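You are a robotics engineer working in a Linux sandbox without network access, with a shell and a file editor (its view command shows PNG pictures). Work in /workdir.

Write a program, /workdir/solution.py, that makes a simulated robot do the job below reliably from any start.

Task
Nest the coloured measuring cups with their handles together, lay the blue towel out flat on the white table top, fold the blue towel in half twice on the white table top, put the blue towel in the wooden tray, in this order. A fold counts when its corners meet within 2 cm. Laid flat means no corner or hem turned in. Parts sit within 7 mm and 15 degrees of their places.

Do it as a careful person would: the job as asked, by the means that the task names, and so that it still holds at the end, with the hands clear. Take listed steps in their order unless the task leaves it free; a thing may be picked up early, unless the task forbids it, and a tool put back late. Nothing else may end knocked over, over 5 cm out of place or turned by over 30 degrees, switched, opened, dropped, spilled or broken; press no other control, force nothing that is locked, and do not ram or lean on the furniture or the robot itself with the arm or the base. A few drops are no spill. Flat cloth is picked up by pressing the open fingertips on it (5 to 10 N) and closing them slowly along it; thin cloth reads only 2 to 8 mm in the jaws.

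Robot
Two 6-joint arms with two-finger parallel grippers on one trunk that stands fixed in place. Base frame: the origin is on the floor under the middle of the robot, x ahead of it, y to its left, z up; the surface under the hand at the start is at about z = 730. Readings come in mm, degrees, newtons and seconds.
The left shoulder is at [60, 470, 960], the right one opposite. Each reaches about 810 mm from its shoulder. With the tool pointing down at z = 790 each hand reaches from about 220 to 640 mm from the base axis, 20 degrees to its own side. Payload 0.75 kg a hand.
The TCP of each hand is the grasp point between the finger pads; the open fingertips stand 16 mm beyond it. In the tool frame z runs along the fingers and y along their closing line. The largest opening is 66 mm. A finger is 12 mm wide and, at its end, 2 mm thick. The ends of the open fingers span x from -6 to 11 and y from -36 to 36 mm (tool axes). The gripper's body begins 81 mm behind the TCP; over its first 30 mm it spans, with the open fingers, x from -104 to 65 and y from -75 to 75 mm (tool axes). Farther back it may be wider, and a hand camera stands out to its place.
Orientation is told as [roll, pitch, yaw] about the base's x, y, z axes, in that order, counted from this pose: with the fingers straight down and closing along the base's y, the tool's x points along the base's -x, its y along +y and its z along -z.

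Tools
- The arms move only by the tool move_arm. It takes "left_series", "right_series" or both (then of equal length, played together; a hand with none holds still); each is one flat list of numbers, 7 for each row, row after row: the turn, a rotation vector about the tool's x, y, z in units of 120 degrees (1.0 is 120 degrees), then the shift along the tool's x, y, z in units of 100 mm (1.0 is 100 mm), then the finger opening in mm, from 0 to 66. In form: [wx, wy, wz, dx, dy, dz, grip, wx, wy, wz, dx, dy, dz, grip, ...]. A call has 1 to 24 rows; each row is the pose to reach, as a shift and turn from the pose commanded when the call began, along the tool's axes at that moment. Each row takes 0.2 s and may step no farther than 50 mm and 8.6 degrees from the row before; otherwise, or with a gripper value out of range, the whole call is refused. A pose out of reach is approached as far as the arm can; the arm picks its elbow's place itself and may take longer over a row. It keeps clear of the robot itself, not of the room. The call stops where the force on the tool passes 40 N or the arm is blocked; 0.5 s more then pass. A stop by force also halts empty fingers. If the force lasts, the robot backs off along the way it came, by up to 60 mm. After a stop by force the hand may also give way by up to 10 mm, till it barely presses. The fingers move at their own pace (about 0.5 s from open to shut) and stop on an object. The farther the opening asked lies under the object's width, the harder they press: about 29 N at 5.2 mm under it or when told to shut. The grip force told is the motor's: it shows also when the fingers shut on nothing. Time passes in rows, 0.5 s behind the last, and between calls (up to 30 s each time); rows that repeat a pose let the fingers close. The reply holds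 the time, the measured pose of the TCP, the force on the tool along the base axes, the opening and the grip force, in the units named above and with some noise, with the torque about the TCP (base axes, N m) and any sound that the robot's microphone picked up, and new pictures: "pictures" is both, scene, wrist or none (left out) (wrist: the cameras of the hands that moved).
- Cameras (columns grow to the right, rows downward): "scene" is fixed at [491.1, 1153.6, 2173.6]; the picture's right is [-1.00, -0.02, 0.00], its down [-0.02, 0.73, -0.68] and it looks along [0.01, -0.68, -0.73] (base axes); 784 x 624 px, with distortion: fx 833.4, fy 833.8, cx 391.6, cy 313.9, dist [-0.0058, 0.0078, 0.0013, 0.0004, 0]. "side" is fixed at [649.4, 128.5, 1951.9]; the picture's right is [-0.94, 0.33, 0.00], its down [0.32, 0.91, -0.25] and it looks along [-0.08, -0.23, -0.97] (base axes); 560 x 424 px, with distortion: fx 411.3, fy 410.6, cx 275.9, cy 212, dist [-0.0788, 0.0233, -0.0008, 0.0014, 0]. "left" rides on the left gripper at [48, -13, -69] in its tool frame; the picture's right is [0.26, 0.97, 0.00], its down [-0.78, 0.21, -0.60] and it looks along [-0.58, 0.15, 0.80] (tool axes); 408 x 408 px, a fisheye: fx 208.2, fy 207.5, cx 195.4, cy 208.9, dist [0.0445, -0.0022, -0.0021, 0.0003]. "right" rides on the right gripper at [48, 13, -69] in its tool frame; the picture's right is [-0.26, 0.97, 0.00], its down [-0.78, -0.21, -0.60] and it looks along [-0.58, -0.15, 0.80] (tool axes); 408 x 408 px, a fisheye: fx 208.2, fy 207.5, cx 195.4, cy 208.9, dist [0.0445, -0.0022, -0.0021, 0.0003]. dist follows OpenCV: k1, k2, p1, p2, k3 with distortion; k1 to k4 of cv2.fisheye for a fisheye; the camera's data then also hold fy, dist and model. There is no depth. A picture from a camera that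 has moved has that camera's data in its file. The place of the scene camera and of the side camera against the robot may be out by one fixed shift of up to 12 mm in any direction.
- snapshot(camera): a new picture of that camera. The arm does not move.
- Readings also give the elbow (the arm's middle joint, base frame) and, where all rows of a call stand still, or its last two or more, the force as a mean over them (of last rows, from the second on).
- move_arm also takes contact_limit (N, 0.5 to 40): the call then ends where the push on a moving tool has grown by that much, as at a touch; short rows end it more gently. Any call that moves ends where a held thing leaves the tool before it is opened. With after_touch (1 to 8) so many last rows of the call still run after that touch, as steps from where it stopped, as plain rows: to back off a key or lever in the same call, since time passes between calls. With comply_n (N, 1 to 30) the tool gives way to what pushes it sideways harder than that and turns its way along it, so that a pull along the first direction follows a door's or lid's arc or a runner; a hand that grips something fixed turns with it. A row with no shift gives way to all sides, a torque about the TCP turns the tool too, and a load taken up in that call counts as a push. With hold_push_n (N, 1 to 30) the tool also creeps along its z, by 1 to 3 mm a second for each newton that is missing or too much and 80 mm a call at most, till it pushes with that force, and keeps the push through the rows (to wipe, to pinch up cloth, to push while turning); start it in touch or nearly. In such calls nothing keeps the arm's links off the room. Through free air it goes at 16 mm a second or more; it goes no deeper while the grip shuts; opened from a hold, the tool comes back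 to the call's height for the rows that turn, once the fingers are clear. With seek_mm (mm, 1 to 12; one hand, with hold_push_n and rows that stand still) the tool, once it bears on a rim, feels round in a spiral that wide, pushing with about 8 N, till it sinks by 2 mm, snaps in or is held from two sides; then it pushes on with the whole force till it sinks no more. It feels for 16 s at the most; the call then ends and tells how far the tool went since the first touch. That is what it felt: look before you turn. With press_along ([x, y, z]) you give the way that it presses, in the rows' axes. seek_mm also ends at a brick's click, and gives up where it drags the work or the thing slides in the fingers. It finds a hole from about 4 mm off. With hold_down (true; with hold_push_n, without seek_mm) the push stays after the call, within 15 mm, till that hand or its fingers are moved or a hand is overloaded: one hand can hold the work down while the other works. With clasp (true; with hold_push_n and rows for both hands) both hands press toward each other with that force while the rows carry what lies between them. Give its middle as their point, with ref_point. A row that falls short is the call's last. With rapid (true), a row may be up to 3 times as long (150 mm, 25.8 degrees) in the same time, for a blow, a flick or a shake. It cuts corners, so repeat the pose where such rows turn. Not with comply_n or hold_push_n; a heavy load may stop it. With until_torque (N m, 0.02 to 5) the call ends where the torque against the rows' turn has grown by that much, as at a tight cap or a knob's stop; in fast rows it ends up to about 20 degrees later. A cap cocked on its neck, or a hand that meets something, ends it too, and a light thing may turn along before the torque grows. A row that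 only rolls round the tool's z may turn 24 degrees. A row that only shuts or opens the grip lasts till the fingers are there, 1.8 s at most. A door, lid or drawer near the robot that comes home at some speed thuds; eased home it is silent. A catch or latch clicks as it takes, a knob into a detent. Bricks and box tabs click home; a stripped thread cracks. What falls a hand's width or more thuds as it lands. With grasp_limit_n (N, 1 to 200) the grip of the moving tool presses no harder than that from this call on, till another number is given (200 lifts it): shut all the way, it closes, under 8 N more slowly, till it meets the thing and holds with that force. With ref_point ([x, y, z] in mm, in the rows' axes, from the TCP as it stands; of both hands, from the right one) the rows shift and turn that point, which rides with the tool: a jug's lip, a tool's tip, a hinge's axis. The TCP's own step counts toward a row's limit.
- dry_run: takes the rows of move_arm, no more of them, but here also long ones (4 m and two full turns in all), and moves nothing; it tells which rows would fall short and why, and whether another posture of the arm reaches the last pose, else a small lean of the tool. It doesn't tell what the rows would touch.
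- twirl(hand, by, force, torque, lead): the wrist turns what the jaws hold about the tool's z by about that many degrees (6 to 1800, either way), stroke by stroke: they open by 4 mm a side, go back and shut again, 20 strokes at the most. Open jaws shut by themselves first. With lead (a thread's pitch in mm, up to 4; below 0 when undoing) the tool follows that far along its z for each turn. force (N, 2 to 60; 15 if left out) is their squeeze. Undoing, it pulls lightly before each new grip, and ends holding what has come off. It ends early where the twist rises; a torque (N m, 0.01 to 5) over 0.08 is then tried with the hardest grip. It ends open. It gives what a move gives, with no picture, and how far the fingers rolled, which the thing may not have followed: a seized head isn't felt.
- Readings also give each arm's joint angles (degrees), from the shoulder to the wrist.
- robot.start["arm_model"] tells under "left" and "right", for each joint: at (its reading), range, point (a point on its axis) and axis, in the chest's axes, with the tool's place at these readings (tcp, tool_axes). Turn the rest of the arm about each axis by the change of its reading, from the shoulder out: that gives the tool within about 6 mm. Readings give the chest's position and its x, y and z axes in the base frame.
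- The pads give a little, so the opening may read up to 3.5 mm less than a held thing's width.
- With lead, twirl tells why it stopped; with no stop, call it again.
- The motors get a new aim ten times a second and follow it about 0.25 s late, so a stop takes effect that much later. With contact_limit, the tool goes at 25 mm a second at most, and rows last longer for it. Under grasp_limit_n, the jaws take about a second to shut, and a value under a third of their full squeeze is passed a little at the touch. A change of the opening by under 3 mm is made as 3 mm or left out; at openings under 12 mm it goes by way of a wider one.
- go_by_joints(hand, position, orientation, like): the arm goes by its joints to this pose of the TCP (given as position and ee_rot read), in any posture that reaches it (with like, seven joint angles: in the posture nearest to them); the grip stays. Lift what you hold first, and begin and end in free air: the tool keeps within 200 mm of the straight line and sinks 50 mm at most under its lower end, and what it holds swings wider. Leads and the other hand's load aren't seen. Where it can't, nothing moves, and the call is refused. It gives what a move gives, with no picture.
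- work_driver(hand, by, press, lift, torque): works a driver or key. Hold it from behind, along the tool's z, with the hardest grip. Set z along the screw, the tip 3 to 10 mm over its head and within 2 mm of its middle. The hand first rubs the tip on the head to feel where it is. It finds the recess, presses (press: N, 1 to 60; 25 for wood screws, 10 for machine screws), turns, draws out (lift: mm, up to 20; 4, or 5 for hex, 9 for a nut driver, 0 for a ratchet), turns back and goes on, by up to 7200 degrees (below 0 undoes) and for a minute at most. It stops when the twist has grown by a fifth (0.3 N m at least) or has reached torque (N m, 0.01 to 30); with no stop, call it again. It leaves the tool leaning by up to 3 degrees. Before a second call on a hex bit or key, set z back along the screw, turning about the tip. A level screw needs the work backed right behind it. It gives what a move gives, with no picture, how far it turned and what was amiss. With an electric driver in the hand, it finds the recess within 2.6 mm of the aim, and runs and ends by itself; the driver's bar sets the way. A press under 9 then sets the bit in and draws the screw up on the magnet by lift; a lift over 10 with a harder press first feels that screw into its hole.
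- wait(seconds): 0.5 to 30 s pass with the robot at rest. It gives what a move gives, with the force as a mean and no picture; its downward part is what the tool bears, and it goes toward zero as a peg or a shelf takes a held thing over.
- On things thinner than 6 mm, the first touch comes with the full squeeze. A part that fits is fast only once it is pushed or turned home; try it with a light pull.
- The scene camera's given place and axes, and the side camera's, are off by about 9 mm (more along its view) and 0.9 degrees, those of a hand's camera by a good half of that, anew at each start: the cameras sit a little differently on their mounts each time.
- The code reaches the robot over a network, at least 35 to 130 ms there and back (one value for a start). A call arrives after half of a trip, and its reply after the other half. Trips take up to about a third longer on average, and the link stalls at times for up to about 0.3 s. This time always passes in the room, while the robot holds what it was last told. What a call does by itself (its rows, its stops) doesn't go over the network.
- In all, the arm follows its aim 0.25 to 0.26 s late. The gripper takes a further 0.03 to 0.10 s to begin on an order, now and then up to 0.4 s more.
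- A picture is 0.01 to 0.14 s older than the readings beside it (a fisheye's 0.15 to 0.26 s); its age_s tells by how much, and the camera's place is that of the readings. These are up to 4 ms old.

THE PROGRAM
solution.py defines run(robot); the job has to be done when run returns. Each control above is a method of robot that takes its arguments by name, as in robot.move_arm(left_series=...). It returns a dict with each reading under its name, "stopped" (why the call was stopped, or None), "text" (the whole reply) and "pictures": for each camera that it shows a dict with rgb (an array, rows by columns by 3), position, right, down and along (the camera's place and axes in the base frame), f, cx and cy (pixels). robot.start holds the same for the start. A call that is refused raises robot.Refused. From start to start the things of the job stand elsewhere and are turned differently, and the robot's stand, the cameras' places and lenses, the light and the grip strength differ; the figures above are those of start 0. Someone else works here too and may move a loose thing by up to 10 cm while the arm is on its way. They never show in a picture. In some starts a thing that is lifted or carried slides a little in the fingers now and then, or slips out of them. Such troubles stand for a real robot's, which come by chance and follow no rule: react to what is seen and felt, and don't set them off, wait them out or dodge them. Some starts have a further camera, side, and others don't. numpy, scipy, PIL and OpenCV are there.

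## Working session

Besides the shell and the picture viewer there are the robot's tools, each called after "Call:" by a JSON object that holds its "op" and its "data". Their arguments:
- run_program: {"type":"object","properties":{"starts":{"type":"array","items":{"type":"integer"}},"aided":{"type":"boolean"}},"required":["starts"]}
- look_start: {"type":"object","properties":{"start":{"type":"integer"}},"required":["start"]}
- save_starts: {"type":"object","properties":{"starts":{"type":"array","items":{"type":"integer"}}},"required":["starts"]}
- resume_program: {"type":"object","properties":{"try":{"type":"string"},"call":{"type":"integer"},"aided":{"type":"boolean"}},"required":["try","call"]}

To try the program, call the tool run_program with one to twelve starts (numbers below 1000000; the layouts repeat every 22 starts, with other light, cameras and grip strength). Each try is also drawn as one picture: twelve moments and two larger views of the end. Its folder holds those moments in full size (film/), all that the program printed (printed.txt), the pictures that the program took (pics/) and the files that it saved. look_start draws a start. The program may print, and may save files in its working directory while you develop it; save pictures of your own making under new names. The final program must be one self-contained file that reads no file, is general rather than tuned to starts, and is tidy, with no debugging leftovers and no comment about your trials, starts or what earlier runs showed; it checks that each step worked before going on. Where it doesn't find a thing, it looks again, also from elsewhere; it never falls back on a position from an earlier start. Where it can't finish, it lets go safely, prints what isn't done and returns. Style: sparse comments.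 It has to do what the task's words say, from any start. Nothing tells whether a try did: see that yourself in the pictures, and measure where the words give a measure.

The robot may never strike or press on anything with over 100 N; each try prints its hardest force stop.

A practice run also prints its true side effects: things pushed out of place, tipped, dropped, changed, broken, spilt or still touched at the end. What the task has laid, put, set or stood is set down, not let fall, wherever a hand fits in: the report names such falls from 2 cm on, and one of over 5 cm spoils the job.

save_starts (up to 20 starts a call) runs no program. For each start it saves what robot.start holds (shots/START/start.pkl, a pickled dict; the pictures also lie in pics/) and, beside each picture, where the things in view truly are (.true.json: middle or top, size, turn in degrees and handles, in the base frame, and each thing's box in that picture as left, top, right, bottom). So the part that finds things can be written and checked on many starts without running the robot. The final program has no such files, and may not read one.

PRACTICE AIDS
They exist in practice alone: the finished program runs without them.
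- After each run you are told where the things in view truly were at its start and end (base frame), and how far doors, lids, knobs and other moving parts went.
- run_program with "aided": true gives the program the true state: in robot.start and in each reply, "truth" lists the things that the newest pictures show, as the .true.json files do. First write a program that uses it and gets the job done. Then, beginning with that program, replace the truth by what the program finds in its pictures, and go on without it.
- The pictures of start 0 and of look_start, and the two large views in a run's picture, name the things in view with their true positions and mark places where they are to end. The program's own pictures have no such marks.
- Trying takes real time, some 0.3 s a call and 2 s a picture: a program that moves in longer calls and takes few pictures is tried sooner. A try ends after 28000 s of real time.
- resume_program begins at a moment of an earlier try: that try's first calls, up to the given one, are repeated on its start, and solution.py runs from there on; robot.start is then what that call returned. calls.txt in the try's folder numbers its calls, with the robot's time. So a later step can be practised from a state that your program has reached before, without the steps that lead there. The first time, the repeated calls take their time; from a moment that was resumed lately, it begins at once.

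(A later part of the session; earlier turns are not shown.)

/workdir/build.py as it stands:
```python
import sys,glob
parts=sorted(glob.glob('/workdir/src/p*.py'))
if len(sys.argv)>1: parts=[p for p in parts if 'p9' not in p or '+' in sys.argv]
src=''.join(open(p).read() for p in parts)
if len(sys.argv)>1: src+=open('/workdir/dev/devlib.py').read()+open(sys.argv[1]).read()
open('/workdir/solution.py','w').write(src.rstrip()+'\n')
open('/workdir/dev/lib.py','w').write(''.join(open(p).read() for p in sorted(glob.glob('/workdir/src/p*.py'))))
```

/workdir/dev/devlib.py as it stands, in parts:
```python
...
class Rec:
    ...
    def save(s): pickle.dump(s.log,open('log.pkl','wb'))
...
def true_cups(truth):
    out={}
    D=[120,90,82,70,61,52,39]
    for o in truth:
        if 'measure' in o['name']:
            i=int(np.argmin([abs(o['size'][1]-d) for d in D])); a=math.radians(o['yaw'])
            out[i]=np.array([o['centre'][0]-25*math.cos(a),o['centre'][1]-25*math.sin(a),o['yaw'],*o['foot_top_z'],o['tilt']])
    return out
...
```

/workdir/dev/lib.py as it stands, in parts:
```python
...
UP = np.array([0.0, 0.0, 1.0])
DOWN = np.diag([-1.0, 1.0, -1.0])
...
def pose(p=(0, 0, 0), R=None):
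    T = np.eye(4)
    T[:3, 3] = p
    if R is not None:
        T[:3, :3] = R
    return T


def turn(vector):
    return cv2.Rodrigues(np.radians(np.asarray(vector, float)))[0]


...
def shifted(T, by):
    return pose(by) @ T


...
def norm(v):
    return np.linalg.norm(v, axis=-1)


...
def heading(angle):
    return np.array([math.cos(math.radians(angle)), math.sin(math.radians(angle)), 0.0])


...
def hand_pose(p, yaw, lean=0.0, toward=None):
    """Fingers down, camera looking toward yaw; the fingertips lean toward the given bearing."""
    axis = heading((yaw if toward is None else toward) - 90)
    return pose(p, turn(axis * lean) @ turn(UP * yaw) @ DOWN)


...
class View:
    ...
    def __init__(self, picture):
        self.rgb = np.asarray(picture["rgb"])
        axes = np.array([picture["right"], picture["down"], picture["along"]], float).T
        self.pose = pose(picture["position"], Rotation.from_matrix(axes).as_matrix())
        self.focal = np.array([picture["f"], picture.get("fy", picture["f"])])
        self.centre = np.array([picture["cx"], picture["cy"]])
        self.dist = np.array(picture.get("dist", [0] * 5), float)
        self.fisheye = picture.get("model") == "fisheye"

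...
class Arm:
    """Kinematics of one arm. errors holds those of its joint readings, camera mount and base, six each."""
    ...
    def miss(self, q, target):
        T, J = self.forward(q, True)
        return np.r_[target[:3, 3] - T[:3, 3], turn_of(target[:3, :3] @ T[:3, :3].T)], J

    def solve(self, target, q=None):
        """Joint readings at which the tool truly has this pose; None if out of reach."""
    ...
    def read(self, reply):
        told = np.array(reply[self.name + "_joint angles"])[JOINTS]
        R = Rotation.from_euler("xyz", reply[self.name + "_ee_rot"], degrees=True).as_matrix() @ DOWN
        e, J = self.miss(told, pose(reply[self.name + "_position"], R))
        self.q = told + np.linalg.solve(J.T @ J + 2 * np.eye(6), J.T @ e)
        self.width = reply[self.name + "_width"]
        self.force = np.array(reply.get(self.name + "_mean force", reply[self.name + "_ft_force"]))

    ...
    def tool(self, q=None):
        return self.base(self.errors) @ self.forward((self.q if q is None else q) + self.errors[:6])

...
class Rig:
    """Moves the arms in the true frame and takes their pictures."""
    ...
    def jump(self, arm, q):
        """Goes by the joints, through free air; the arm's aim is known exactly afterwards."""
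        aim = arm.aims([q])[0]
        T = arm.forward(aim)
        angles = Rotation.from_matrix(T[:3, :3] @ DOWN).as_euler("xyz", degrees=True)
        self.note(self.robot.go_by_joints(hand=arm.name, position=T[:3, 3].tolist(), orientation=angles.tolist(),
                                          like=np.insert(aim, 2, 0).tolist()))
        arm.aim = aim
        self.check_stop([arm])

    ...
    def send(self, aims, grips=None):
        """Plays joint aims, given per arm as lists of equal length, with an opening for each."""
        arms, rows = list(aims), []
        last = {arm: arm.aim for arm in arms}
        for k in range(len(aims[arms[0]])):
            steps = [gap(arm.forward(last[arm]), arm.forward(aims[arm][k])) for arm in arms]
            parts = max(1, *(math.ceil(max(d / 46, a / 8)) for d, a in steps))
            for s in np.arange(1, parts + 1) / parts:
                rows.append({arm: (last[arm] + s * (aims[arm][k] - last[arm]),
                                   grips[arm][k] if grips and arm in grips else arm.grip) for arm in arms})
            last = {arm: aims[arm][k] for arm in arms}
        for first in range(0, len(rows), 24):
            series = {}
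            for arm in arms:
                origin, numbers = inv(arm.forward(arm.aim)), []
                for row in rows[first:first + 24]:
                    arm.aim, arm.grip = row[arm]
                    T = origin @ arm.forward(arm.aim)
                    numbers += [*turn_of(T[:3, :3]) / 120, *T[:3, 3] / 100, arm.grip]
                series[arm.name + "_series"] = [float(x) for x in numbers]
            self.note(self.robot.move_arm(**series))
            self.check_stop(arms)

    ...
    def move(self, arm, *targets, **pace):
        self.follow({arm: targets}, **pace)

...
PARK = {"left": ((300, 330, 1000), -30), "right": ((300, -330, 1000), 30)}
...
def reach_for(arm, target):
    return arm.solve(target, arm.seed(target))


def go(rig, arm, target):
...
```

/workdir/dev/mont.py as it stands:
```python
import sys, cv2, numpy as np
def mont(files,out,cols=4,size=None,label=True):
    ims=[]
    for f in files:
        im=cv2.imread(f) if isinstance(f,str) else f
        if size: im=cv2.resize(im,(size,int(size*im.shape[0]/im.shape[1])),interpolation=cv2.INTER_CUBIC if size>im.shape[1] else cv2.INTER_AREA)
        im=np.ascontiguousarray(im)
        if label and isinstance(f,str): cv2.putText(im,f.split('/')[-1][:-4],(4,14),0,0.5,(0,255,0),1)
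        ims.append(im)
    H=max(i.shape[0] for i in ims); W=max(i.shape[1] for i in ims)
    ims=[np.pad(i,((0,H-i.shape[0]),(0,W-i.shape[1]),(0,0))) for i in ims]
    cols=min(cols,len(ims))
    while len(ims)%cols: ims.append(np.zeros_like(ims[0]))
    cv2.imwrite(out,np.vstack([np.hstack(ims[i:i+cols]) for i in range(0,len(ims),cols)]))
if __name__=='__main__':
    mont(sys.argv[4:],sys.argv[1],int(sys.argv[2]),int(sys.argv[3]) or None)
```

Call:
{"op": "run_program", "data": {"starts": [1,0], "aided": true}}

```text
start 1: the program crashed; ended at 77 s after 51 calls; force stops 0; side effects: measure orange is still touched; picture: runs/008_start1/film.png
truly, at the start (base frame, mm): plastic measure middle [562.0, 172.0, 753.0], turned 1.0 degrees; plastic measure middle [588.0, -56.0, 753.0], turned -36.0 degrees; plastic measure middle [315.0, 281.0, 753.0], turned -166.0 degrees; plastic measure middle [297.0, 159.0, 752.0], turned -167.0 degrees; plastic measure middle [556.0, 286.0, 752.0], turned 0.0 degrees; plastic measure middle [425.0, 26.0, 752.0], turned -162.0 degrees; plastic measure middle [309.0, -50.0, 751.0], turned -97.0 degrees; blue towel middle [446.0, -221.0, 761.0], its own corners [[499.0, -212.0, 731.0], [408.0, -329.0, 731.0], [486.0, -277.0, 738.0], [429.0, -83.0, 731.0]], 19% lying open; white table top top [545.0, -140.0, 730.0], turned 90.0 degrees; wooden tray top [493.0, -441.0, 736.0], turned -82.0 degrees
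truly, at the end (base frame, mm): plastic measure middle [562.0, 172.0, 753.0], turned 1.0 degrees; plastic measure middle [578.0, 86.0, 825.0], turned -8.0 degrees; plastic measure middle [315.0, 281.0, 753.0], turned -166.0 degrees; plastic measure middle [297.0, 159.0, 752.0], turned -167.0 degrees; plastic measure middle [556.0, 286.0, 752.0], turned 0.0 degrees; plastic measure middle [425.0, 26.0, 752.0], turned -162.0 degrees; plastic measure middle [309.0, -50.0, 751.0], turned -97.0 degrees; blue towel middle [446.0, -221.0, 761.0], its own corners [[499.0, -212.0, 731.0], [408.0, -329.0, 731.0], [486.0, -277.0, 738.0], [429.0, -83.0, 731.0]], 19% lying open; white table top top [545.0, -140.0, 730.0], turned 90.0 degrees; wooden tray top [493.0, -441.0, 736.0], turned -82.0 degrees; wooden tray middle [493.0, -441.0, 745.0], turned -82.0 degrees
calls 40
orange left 43 True [-1.6  2.6  1.1]
  held 0 [-0. -0. -0.] [0. 0. 0.] 2.8
Traceback (most recent call last):
  File "solution.py", line 939, in run
    N.nest(); park(rig,*rig.arms); keep(N)
    ~~~~~~^^
  File "solution.py", line 902, in nest
    self.transfer(self.rig.arms[np.argmin(costs)], cup)
    ~~~~~~~~~~~~~^^^^^^^^^^^^^^^^^^^^^^^^^^^^^^^^^^^^^^
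  File "solution.py", line 892, in transfer
    self.put(arm, cup, pinch, self.pick(arm, cup, pinch), target)
    ~~~~~~~~^^^^^^^^^^^^^^^^^^^^^^^^^^^^^^^^^^^^^^^^^^^^^^^^^^^^^
  File "solution.py", line 854, in put
    held = self.in_hand(arm, cup, view, held)
  File "solution.py", line 845, in in_hand
    raise Trouble(f"the {cup.name} cup is not in the hand")
<run_path>.Trouble: the orange cup is not in the hand

start 0: the program crashed; ended at 243 s after 177 calls; force stops 0; side effects: measure teal is still touched; picture: runs/008_start0/film.png
truly, at the start (base frame, mm): plastic measure middle [636.0, 111.0, 753.0], turned 6.0 degrees; plastic measure middle [681.0, -105.0, 753.0], turned 37.0 degrees; plastic measure middle [308.0, 231.0, 753.0], turned -155.0 degrees; plastic measure middle [350.0, 98.0, 752.0], turned 174.0 degrees; plastic measure middle [545.0, 270.0, 752.0], turned 146.0 degrees; plastic measure middle [519.0, -9.0, 752.0], turned -3.0 degrees; plastic measure middle [337.0, -41.0, 751.0], turned 172.0 degrees; blue towel middle [505.0, -223.0, 758.0], its own corners [[544.0, -225.0, 731.0], [477.0, -349.0, 731.0], [553.0, -265.0, 731.0], [487.0, -93.0, 731.0]], 18% lying open; white table top top [595.0, -190.0, 730.0], turned 90.0 degrees; wooden tray top [555.0, -499.0, 736.0], turned -93.0 degrees
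truly, at the end (base frame, mm): plastic measure middle [636.0, 111.0, 753.0], turned 6.0 degrees; plastic measure middle [629.0, 102.0, 757.0], turned 1.0 degrees; plastic measure middle [628.0, 110.0, 761.0], turned 21.0 degrees; plastic measure middle [629.0, 105.0, 764.0], turned 16.0 degrees; plastic measure middle [654.0, 174.0, 836.0], turned 14.0 degrees; plastic measure middle [519.0, -9.0, 752.0], turned -3.0 degrees; plastic measure middle [337.0, -41.0, 751.0], turned 172.0 degrees; blue towel middle [505.0, -223.0, 758.0], its own corners [[544.0, -225.0, 731.0], [477.0, -349.0, 731.0], [553.0, -265.0, 731.0], [487.0, -93.0, 731.0]], 18% lying open; white table top top [595.0, -190.0, 730.0], turned 90.0 degrees; wooden tray top [555.0, -499.0, 736.0], turned -93.0 degrees; wooden tray middle [555.0, -499.0, 745.0], turned -93.0 degrees
calls 40
orange right 37 False [0. 0. 0.]
  held 48 [-4.8  0.2  1.4] [0.7 0.6 0.7] 2.6
  placed False [0. 0. 0.] 0.0
orange left 30 True [1.1 1.4 1.3]
  held 38 [-2.5  2.2  0.5] [ 3.   0.8 13.2] 2.1
  outer (True, True) [-2.2  1.6  0.1] 6.392092004199438
  hover [0.1 0.4 0.1]
  in [-1.1  1.2 -2.7] [ 0.8 -0.2  2.2]
  down [-1.7  1.2 -2. ] [ 2.2 -0.6  2.1]
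  placed True [0.1 1.6 0.3] -9.90179326438323
yellow left 22 True [ 1.4 -1.4  1.2]
  held 45 [-3.3  1.9 -0.6] [-1.9 -1.1  0. ] 2.1
  outer (False, True) [-0.4 -3.5  0.2] -1.3342123284295992
  hover [ -5.    4.1 -19.7]
  in [-2.1  1.3 -5.4] [-2.2  2.4  1.5]
  down [-1.6  0.5  1.6] [-9.   6.5  7.4]
  placed True [-2.5 -1.   1.2] 11.620458196301541
green left 22 True [ 1.7 -0.7  0.9]
  held 31 [-4.6  1.9  0.6] [-1.3  1.5  0.1] 2.3
  outer (False, True) [-2.2 -4.9 -0.1] 20.42120086731967
  hover [ 0.5 -0.   0.3]
  in [-0.6  1.4 -3.1] [-1.3  0.9  1.6]
  down [-0.3 -0.2  4.1] [-8.1  6.1  7.7]
  placed True [ 1.3 -1.   2.1] 8.253250903222494
teal left 0 True [-1.2 -1.6  1.1]
  held 26 [ 4.2 -1.   1.1] [-3.8 -5.5 -0.3] 1.8
  placed True [-2.3 -6.   1.3] 1.997079879764101
teal left 22 True [-0.2 -0.4 -0.8]
  held 19 [ 0.8  3.3 -1.6] [-1.7 -1.9 -4.1] 2.3
Traceback (most recent call last):
  File "solution.py", line 939, in run
    N.nest(); park(rig,*rig.arms); keep(N)
    ~~~~~~^^
  File "solution.py", line 902, in nest
    self.transfer(self.rig.arms[np.argmin(costs)], cup)
    ~~~~~~~~~~~~~^^^^^^^^^^^^^^^^^^^^^^^^^^^^^^^^^^^^^^
  File "solution.py", line 892, in transfer
    self.put(arm, cup, pinch, self.pick(arm, cup, pinch), target)
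    ~~~~~~~~^^^^^^^^^^^^^^^^^^^^^^^^^^^^^^^^^^^^^^^^^^^^^^^^^^^^^
  File "solution.py", line 854, in put
    held = self.in_hand(arm, cup, view, held)
  File "solution.py", line 845, in in_hand
    raise Trouble(f"the {cup.name} cup is not in the hand")
<run_path>.Trouble: the teal cup is not in the hand
```

```bash
cd /workdir && cat > tmp/snaps.py <<'E'
import sys,pickle; sys.path.insert(0,'dev')
import numpy as np, cv2
from mont import mont
d=sys.argv[1]; a,b=int(sys.argv[2]),int(sys.argv[3]); cols=int(sys.argv[4]) if len(sys.argv)>4 else 5; size=int(sys.argv[5]) if len(sys.argv)>5 else 330
L=pickle.load(open(f'{d}/log.pkl','rb')); ims=[]
S=[(j,k['camera'],r) for j,(n,k,r) in enumerate(L) if n=='snapshot']
for i,(j,c,r) in list(enumerate(S))[a:b]:
    im=np.ascontiguousarray(r['pictures'][c]['rgb'][...,::-1]); cv2.putText(im,f'{i} c{j}',(4,18),0,0.6,(0,255,0),2); ims.append(im)
print(len(S)); mont(ims,'tmp/m.png',cols,size)
E
python3 tmp/snaps.py runs/008_start0 12 40 6 280
```

```text
32
```

View /workdir/tmp/m.png

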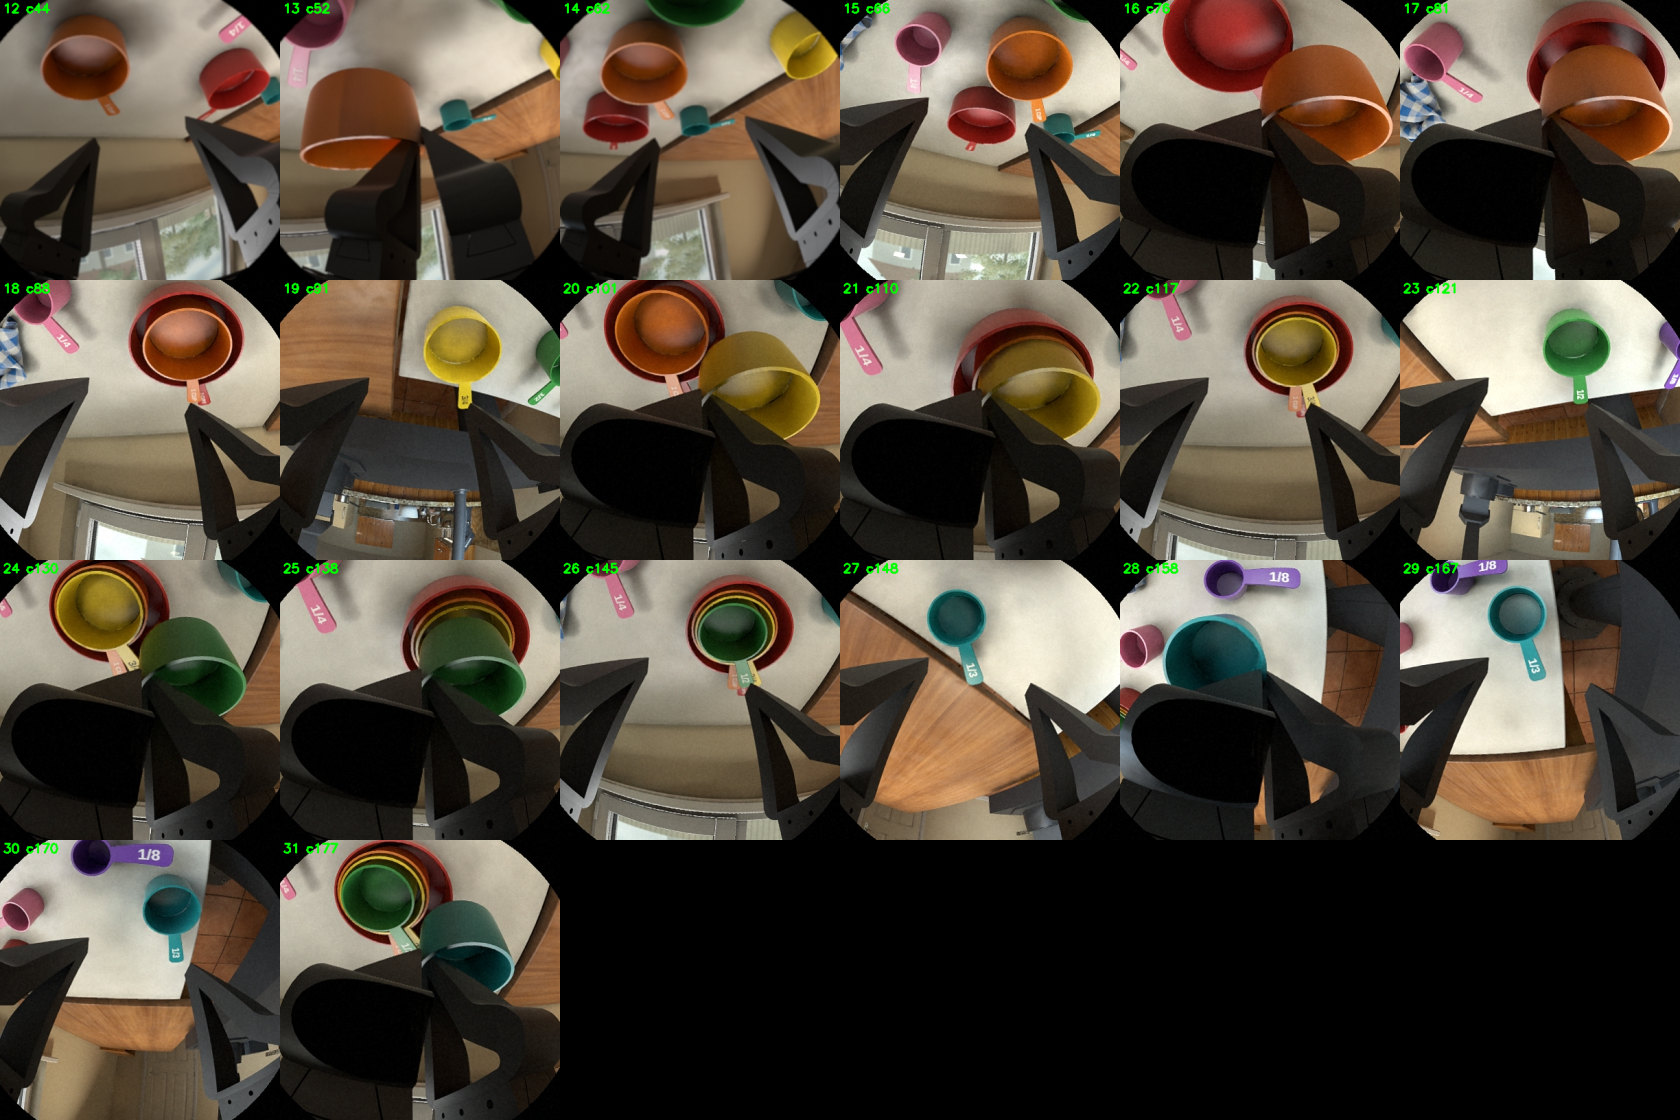

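```bash
cd /workdir && cat > tmp/t5.py <<'E'
import sys,pickle; sys.path.insert(0,'dev')
from lib import *
np.set_printoptions(precision=2,suppress=True,linewidth=200)
def replay(d,h):
    L=pickle.load(open(f'{d}/log.pkl','rb')); a=Arm(h,L[0][2]); T=None; qc=a.q; out={}
    for j,(n,k,r) in enumerate(L):
        if n=='go_by_joints' and k['hand']==h: T=pose(k['position'],Rotation.from_euler('xyz',k['orientation'],degrees=True).as_matrix()@DOWN); qc=np.delete(k['like'],2)
        elif n=='move_arm' and h+'_series' in k:
            for row in np.array(k[h+'_series']).reshape(-1,7):
                Tn=T@pose(row[3:6]*100,turn(row[:3]*120))
                for _ in range(8):
                    e,J=a.miss(qc,Tn); qc=qc+np.linalg.solve(J,e)
            T=Tn
        elif n!='wait': continue
        a.read(r); out[j]=(n,len(k.get(h+'_series',[]))//7,qc.copy(),a.q.copy(),r)
    return L,a,out
if __name__=='__main__':
    L,a,out=replay(sys.argv[1],sys.argv[2])
    for j in range(int(sys.argv[3]),int(sys.argv[4])):
        if j in out: n,rows,qc,q,r=out[j]; print(j,n[:4],rows,'cmd',qc,'e',q-qc,r[sys.argv[2]+'_position'],r[sys.argv[2]+'_ft_force'],r[sys.argv[2]+'_width'])
    print([ (o['centre'],o['foot_top_z'],o['tilt']) for o in L[-1][2].get('truth',[]) if 'measure' in o['name']])
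E
python3 tmp/t5.py runs/008_start0 left 98 118
```

```text
98 move 5 cmd [  28.34   16.45  105.99   11.46   73.26 -156.83] e [ 0.03  2.29  0.55 -0.02 -0.5  -0.05] [339.4, 276.1, 864.8] [-0.3, 0.1, -3.4] 2.3
99 move 23 cmd [29.73 51.09 48.19 -0.54 55.4  10.94] e [-0.22  0.36  0.92  0.33  0.33 -0.56] [623.4, 151.9, 862.5] [-9.6, 6.2, 0.0] 2.1
100 wait 0 cmd [29.73 51.09 48.19 -0.54 55.4  10.94] e [-0.24  0.56  0.63  0.33  0.32 -0.34] [624.3, 151.6, 862.1] [-9.7, 5.5, -0.5] 2.1
102 move 7 cmd [38.07 63.51 29.48 -4.2  65.51 19.51] e [-0.18  0.38  0.49  0.32  0.06 -0.1 ] [592.5, 71.2, 831.7] [1.6, -2.4, 2.1] 2.1
103 move 1 cmd [38.   62.83 28.53 -4.33 66.01 19.11] e [-0.07  0.97  1.66  0.14 -0.63  0.09] [592.9, 71.6, 831.7] [-7.8, 6.9, -1.4] 2.1
104 move 1 cmd [37.96 63.51 27.97 -3.94 66.28 19.51] e [-0.04  0.56  0.83  0.05 -0.27 -0.03] [594.2, 69.6, 836.6] [-11.6, 9.0, 0.1] 2.1
105 move 1 cmd [37.94 60.77 29.48 -4.2  65.51 19.11] e [-0.02  3.51 -0.5   0.3   0.58 -0.1 ] [593.1, 70.4, 832.9] [11.7, -9.7, -2.0] 2.1
106 move 1 cmd [37.93 60.48 29.76 -4.32 65.28 19.51] e [-0.02  3.56 -0.41  0.31  0.45 -0.23] [593.7, 70.5, 833.9] [12.0, -9.4, -2.2] 2.1
107 move 1 cmd [37.93 60.36 29.24 -4.36 65.64 19.41] e [-0.01  3.44 -0.66  0.26  0.74 -0.11] [594.8, 70.1, 840.8] [9.7, -7.8, -2.3] 2.1
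108 move 1 cmd [37.92 63.51 29.48 -4.13 65.51 19.36] e [-0.    0.81  2.4  -0.05 -0.94  0.04] [589.0, 74.6, 815.7] [8.6, -6.2, -0.5] 2.1
109 wait 0 cmd [37.92 63.51 29.48 -4.13 65.51 19.36] e [ 0.01  0.81  2.71 -0.05 -1.14  0.12] [588.5, 74.8, 814.0] [9.3, -6.8, -1.6] 2.1
111 move 5 cmd [37.91 64.19 31.01 -4.31 63.32 19.79] e [ 0.01  0.1   1.34  0.13 -0.48 -0.3 ] [592.0, 72.0, 815.2] [-2.2, 2.4, 1.5] 2.1
112 move 3 cmd [37.9  65.7  32.4  -4.48 60.44 20.18] e [ 0.01 -0.28  0.81  0.28  0.16 -0.1 ] [592.6, 71.4, 799.3] [-9.0, 6.5, 7.4] 2.1
113 move 1 cmd [37.9  65.7  32.4  -4.48 60.44 20.18] e [-0.01 -0.21  0.78  0.27  0.04 -0.1 ] [593.0, 71.4, 798.8] [-9.2, 6.8, 6.1] 14.0
114 move 4 cmd [37.92 61.33 29.88 -4.03 64.11 19.35] e [-0.03  2.74  1.71  0.04 -0.8   0.03] [593.4, 70.8, 821.9] [0.4, 0.4, -3.6] 14.0
115 move 2 cmd [37.71 54.08 36.29 -3.45 63.76 19.16] e [ 0.15  2.92  0.49 -0.14 -0.17  0.04] [588.3, 73.7, 869.6] [12.2, -9.6, 0.1] 66.0
116 wait 0 cmd [37.71 54.08 36.29 -3.45 63.76 19.16] e [ 0.13  2.88  0.53 -0.13 -0.16  0.04] [588.3, 73.9, 869.8] [11.4, -8.9, 0.1] 66.0
[([636.0, 111.0, 753.0], [730.0, 777.0], 0), ([629.0, 102.0, 757.0], [734.0, 780.0], 0), ([628.0, 110.0, 761.0], [738.0, 783.0], 0), ([629.0, 105.0, 764.0], [742.0, 787.0], 0), ([654.0, 174.0, 836.0], [812.0, 860.0], 2), ([519.0, -9.0, 752.0], [730.0, 773.0], 0), ([337.0, -41.0, 751.0], [730.0, 772.0], 0)]
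```

```bash
cd /workdir && cat > dev/e3.py <<'E'

def run(robot):
    rec=Rec(robot); np.set_printoptions(precision=2,suppress=True,linewidth=200)
    try:
        rig=Rig(rec); a=rig.left
        for arm in rig.arms: rig.jump(arm, reach_for(arm, hand_pose(*PARK[arm.name])))
        rng=np.random.default_rng(0)
        for name in ('plain','steps','centre'):
            E=[];Q=[]
            for rep in range(8):
                T=hand_pose((rng.uniform(350,500),rng.uniform(190,260),880),rng.uniform(-100,40))
                side=heading(rng.uniform(0,360))*80
                go(rig,a,shifted(T,UP*30+side))
                rig.move(a,shifted(T,UP*20),step=20)
                rig.move(a,shifted(T,UP*6),step=4)
                err=lambda:a.tool()[:3,3]-T[:3,3]
                e=[err()]; Q.append(a.q-a.goal)
                if name=='plain':
                    rig.move(a,shifted(T,UP*3),step=3); e.append(err())
                    rig.move(a,T,step=3); e.append(err())
                    rig.move(a,shifted(T,-UP*6),step=3); e.append(err())
                elif name=='steps':
                    off=np.zeros(3)
                    for z in (3,0,-6):
                        off[:2]-=0.7*err()[:2]
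                        rig.move(a,shifted(T,UP*z+off),step=3); e.append(err())
                else:
                    for z in (3,0,-6):
                        q=a.solve(shifted(T,UP*z)); d=q-a.q
                        aim=a.aim+d
                        a.goal=q; rig.send({a:[(aim+a.aim)/2,aim]}); e.append(err())
                E.append(e)
            E=np.array(E); print(name,'lat rms',np.sqrt((E[...,:2]**2).sum(2).mean(0)),'max',norm(E[...,:2]).max(0),'z',E[...,2].mean(0),E[...,2].std(0)); print('  q err',np.mean(Q,0),np.std(Q,0))
    finally: rec.save()
E
python3 build.py dev/e3.py
```

```text
(no output)
```

Call:
{"op": "run_program", "data": {"starts": [1,6], "aided": true}}

```text
start 1: the program ran to its end; ended at 192 s after 146 calls; force stops 0; side effects: none; picture: runs/009_start1/film.png
truly, at the start (base frame, mm): plastic measure middle [562.0, 172.0, 753.0], turned 1.0 degrees; plastic measure middle [588.0, -56.0, 753.0], turned -36.0 degrees; plastic measure middle [315.0, 281.0, 753.0], turned -166.0 degrees; plastic measure middle [297.0, 159.0, 752.0], turned -167.0 degrees; plastic measure middle [556.0, 286.0, 752.0], turned 0.0 degrees; plastic measure middle [425.0, 26.0, 752.0], turned -162.0 degrees; plastic measure middle [309.0, -50.0, 751.0], turned -97.0 degrees; blue towel middle [446.0, -221.0, 761.0], its own corners [[499.0, -212.0, 731.0], [408.0, -329.0, 731.0], [486.0, -277.0, 738.0], [429.0, -83.0, 731.0]], 19% lying open; white table top top [545.0, -140.0, 730.0], turned 90.0 degrees; wooden tray top [493.0, -441.0, 736.0], turned -82.0 degrees
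truly, at the end (base frame, mm): plastic measure middle [562.0, 172.0, 753.0], turned 1.0 degrees; plastic measure middle [588.0, -56.0, 753.0], turned -36.0 degrees; plastic measure middle [315.0, 281.0, 753.0], turned -166.0 degrees; plastic measure middle [297.0, 159.0, 752.0], turned -167.0 degrees; plastic measure middle [556.0, 286.0, 752.0], turned 0.0 degrees; plastic measure middle [425.0, 26.0, 752.0], turned -162.0 degrees; plastic measure middle [309.0, -50.0, 751.0], turned -97.0 degrees; blue towel middle [446.0, -221.0, 761.0], its own corners [[499.0, -212.0, 731.0], [408.0, -329.0, 731.0], [486.0, -277.0, 738.0], [429.0, -83.0, 731.0]], 19% lying open; white table top top [545.0, -140.0, 730.0], turned 90.0 degrees; wooden tray top [493.0, -441.0, 736.0], turned -82.0 degrees; wooden tray middle [493.0, -441.0, 745.0], turned -82.0 degrees
plain lat rms [1.03 1.24 1.1  1.05] max [1.59 2.18 1.79 1.43] z [ 7.01  3.97  0.77 -5.16] [0.7  0.35 0.59 0.45]
  q err [ 0.02 -0.12 -0.02 -0.05  0.04  0.03] [0.11 0.17 0.22 0.08 0.21 0.17]
steps lat rms [0.91 0.76 0.63 0.76] max [1.33 1.49 0.96 1.54] z [ 7.39  4.2   1.35 -4.67] [0.68 0.8  0.69 0.61]
  q err [ 0.06 -0.16 -0.05 -0.05  0.06  0.08] [0.1  0.12 0.12 0.06 0.21 0.17]
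centre lat rms [1.07 0.87 0.87 0.72] max [1.53 1.23 1.52 1.19] z [ 7.64  3.03 -0.62 -5.68] [0.54 0.38 0.61 0.67]
  q err [ 0.06 -0.15 -0.13 -0.05  0.1   0.06] [0.09 0.12 0.15 0.09 0.11 0.1 ]

start 6: the program ran to its end; ended at 193 s after 146 calls; force stops 0; side effects: none; picture: runs/009_start6/film.png
truly, at the start (base frame, mm): plastic measure middle [520.0, 187.0, 753.0], turned 2.0 degrees; plastic measure middle [644.0, -54.0, 753.0], turned -12.0 degrees; plastic measure middle [290.0, 296.0, 753.0], turned 106.0 degrees; plastic measure middle [330.0, 135.0, 752.0], turned -177.0 degrees; plastic measure middle [539.0, 321.0, 752.0], turned -12.0 degrees; plastic measure middle [375.0, 22.0, 752.0], turned -179.0 degrees; plastic measure middle [256.0, -59.0, 751.0], turned -8.0 degrees; blue towel middle [467.0, -225.0, 763.0], its own corners [[522.0, -235.0, 731.0], [405.0, -333.0, 731.0], [485.0, -299.0, 757.0], [450.0, -86.0, 731.0]], 19% lying open; white table top top [545.0, -140.0, 730.0], turned 90.0 degrees; wooden tray top [414.0, -475.0, 736.0], turned -94.0 degrees
truly, at the end (base frame, mm): plastic measure middle [520.0, 187.0, 753.0], turned 2.0 degrees; plastic measure middle [644.0, -54.0, 753.0], turned -12.0 degrees; plastic measure middle [290.0, 296.0, 753.0], turned 106.0 degrees; plastic measure middle [330.0, 135.0, 752.0], turned -177.0 degrees; plastic measure middle [539.0, 321.0, 752.0], turned -12.0 degrees; plastic measure middle [375.0, 22.0, 752.0], turned -179.0 degrees; plastic measure middle [256.0, -59.0, 751.0], turned -8.0 degrees; blue towel middle [467.0, -225.0, 763.0], its own corners [[522.0, -235.0, 731.0], [405.0, -333.0, 731.0], [485.0, -299.0, 757.0], [450.0, -86.0, 731.0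]], 19% lying open; white table top top [545.0, -140.0, 730.0], turned 90.0 degrees; wooden tray top [414.0, -475.0, 736.0], turned -94.0 degrees; wooden tray middle [414.0, -475.0, 745.0], turned -94.0 degrees
plain lat rms [1.17 0.95 1.02 0.95] max [2.01 1.43 1.5  1.71] z [ 7.18  3.8   0.8  -5.13] [0.32 0.58 0.57 0.49]
  q err [-0.01 -0.07 -0.13 -0.19  0.05  0.1 ] [0.1  0.08 0.14 0.08 0.17 0.26]
steps lat rms [1.73 0.84 0.52 0.78] max [3.01 1.47 0.82 1.12] z [ 7.02  3.84  0.92 -4.96] [0.8  0.68 0.49 0.66]
  q err [-0.09 -0.05 -0.15 -0.11  0.02 -0.01] [0.13 0.18 0.18 0.09 0.16 0.28]
centre lat rms [1.68 0.8  0.85 0.88] max [2.86 1.57 1.49 1.4 ] z [ 7.47  2.45 -0.2  -5.56] [0.64 0.41 0.72 0.95]
  q err [-0.07 -0.16 -0.07 -0.18 -0.03  0.03] [0.12 0.11 0.11 0.1  0.1  0.31]
```

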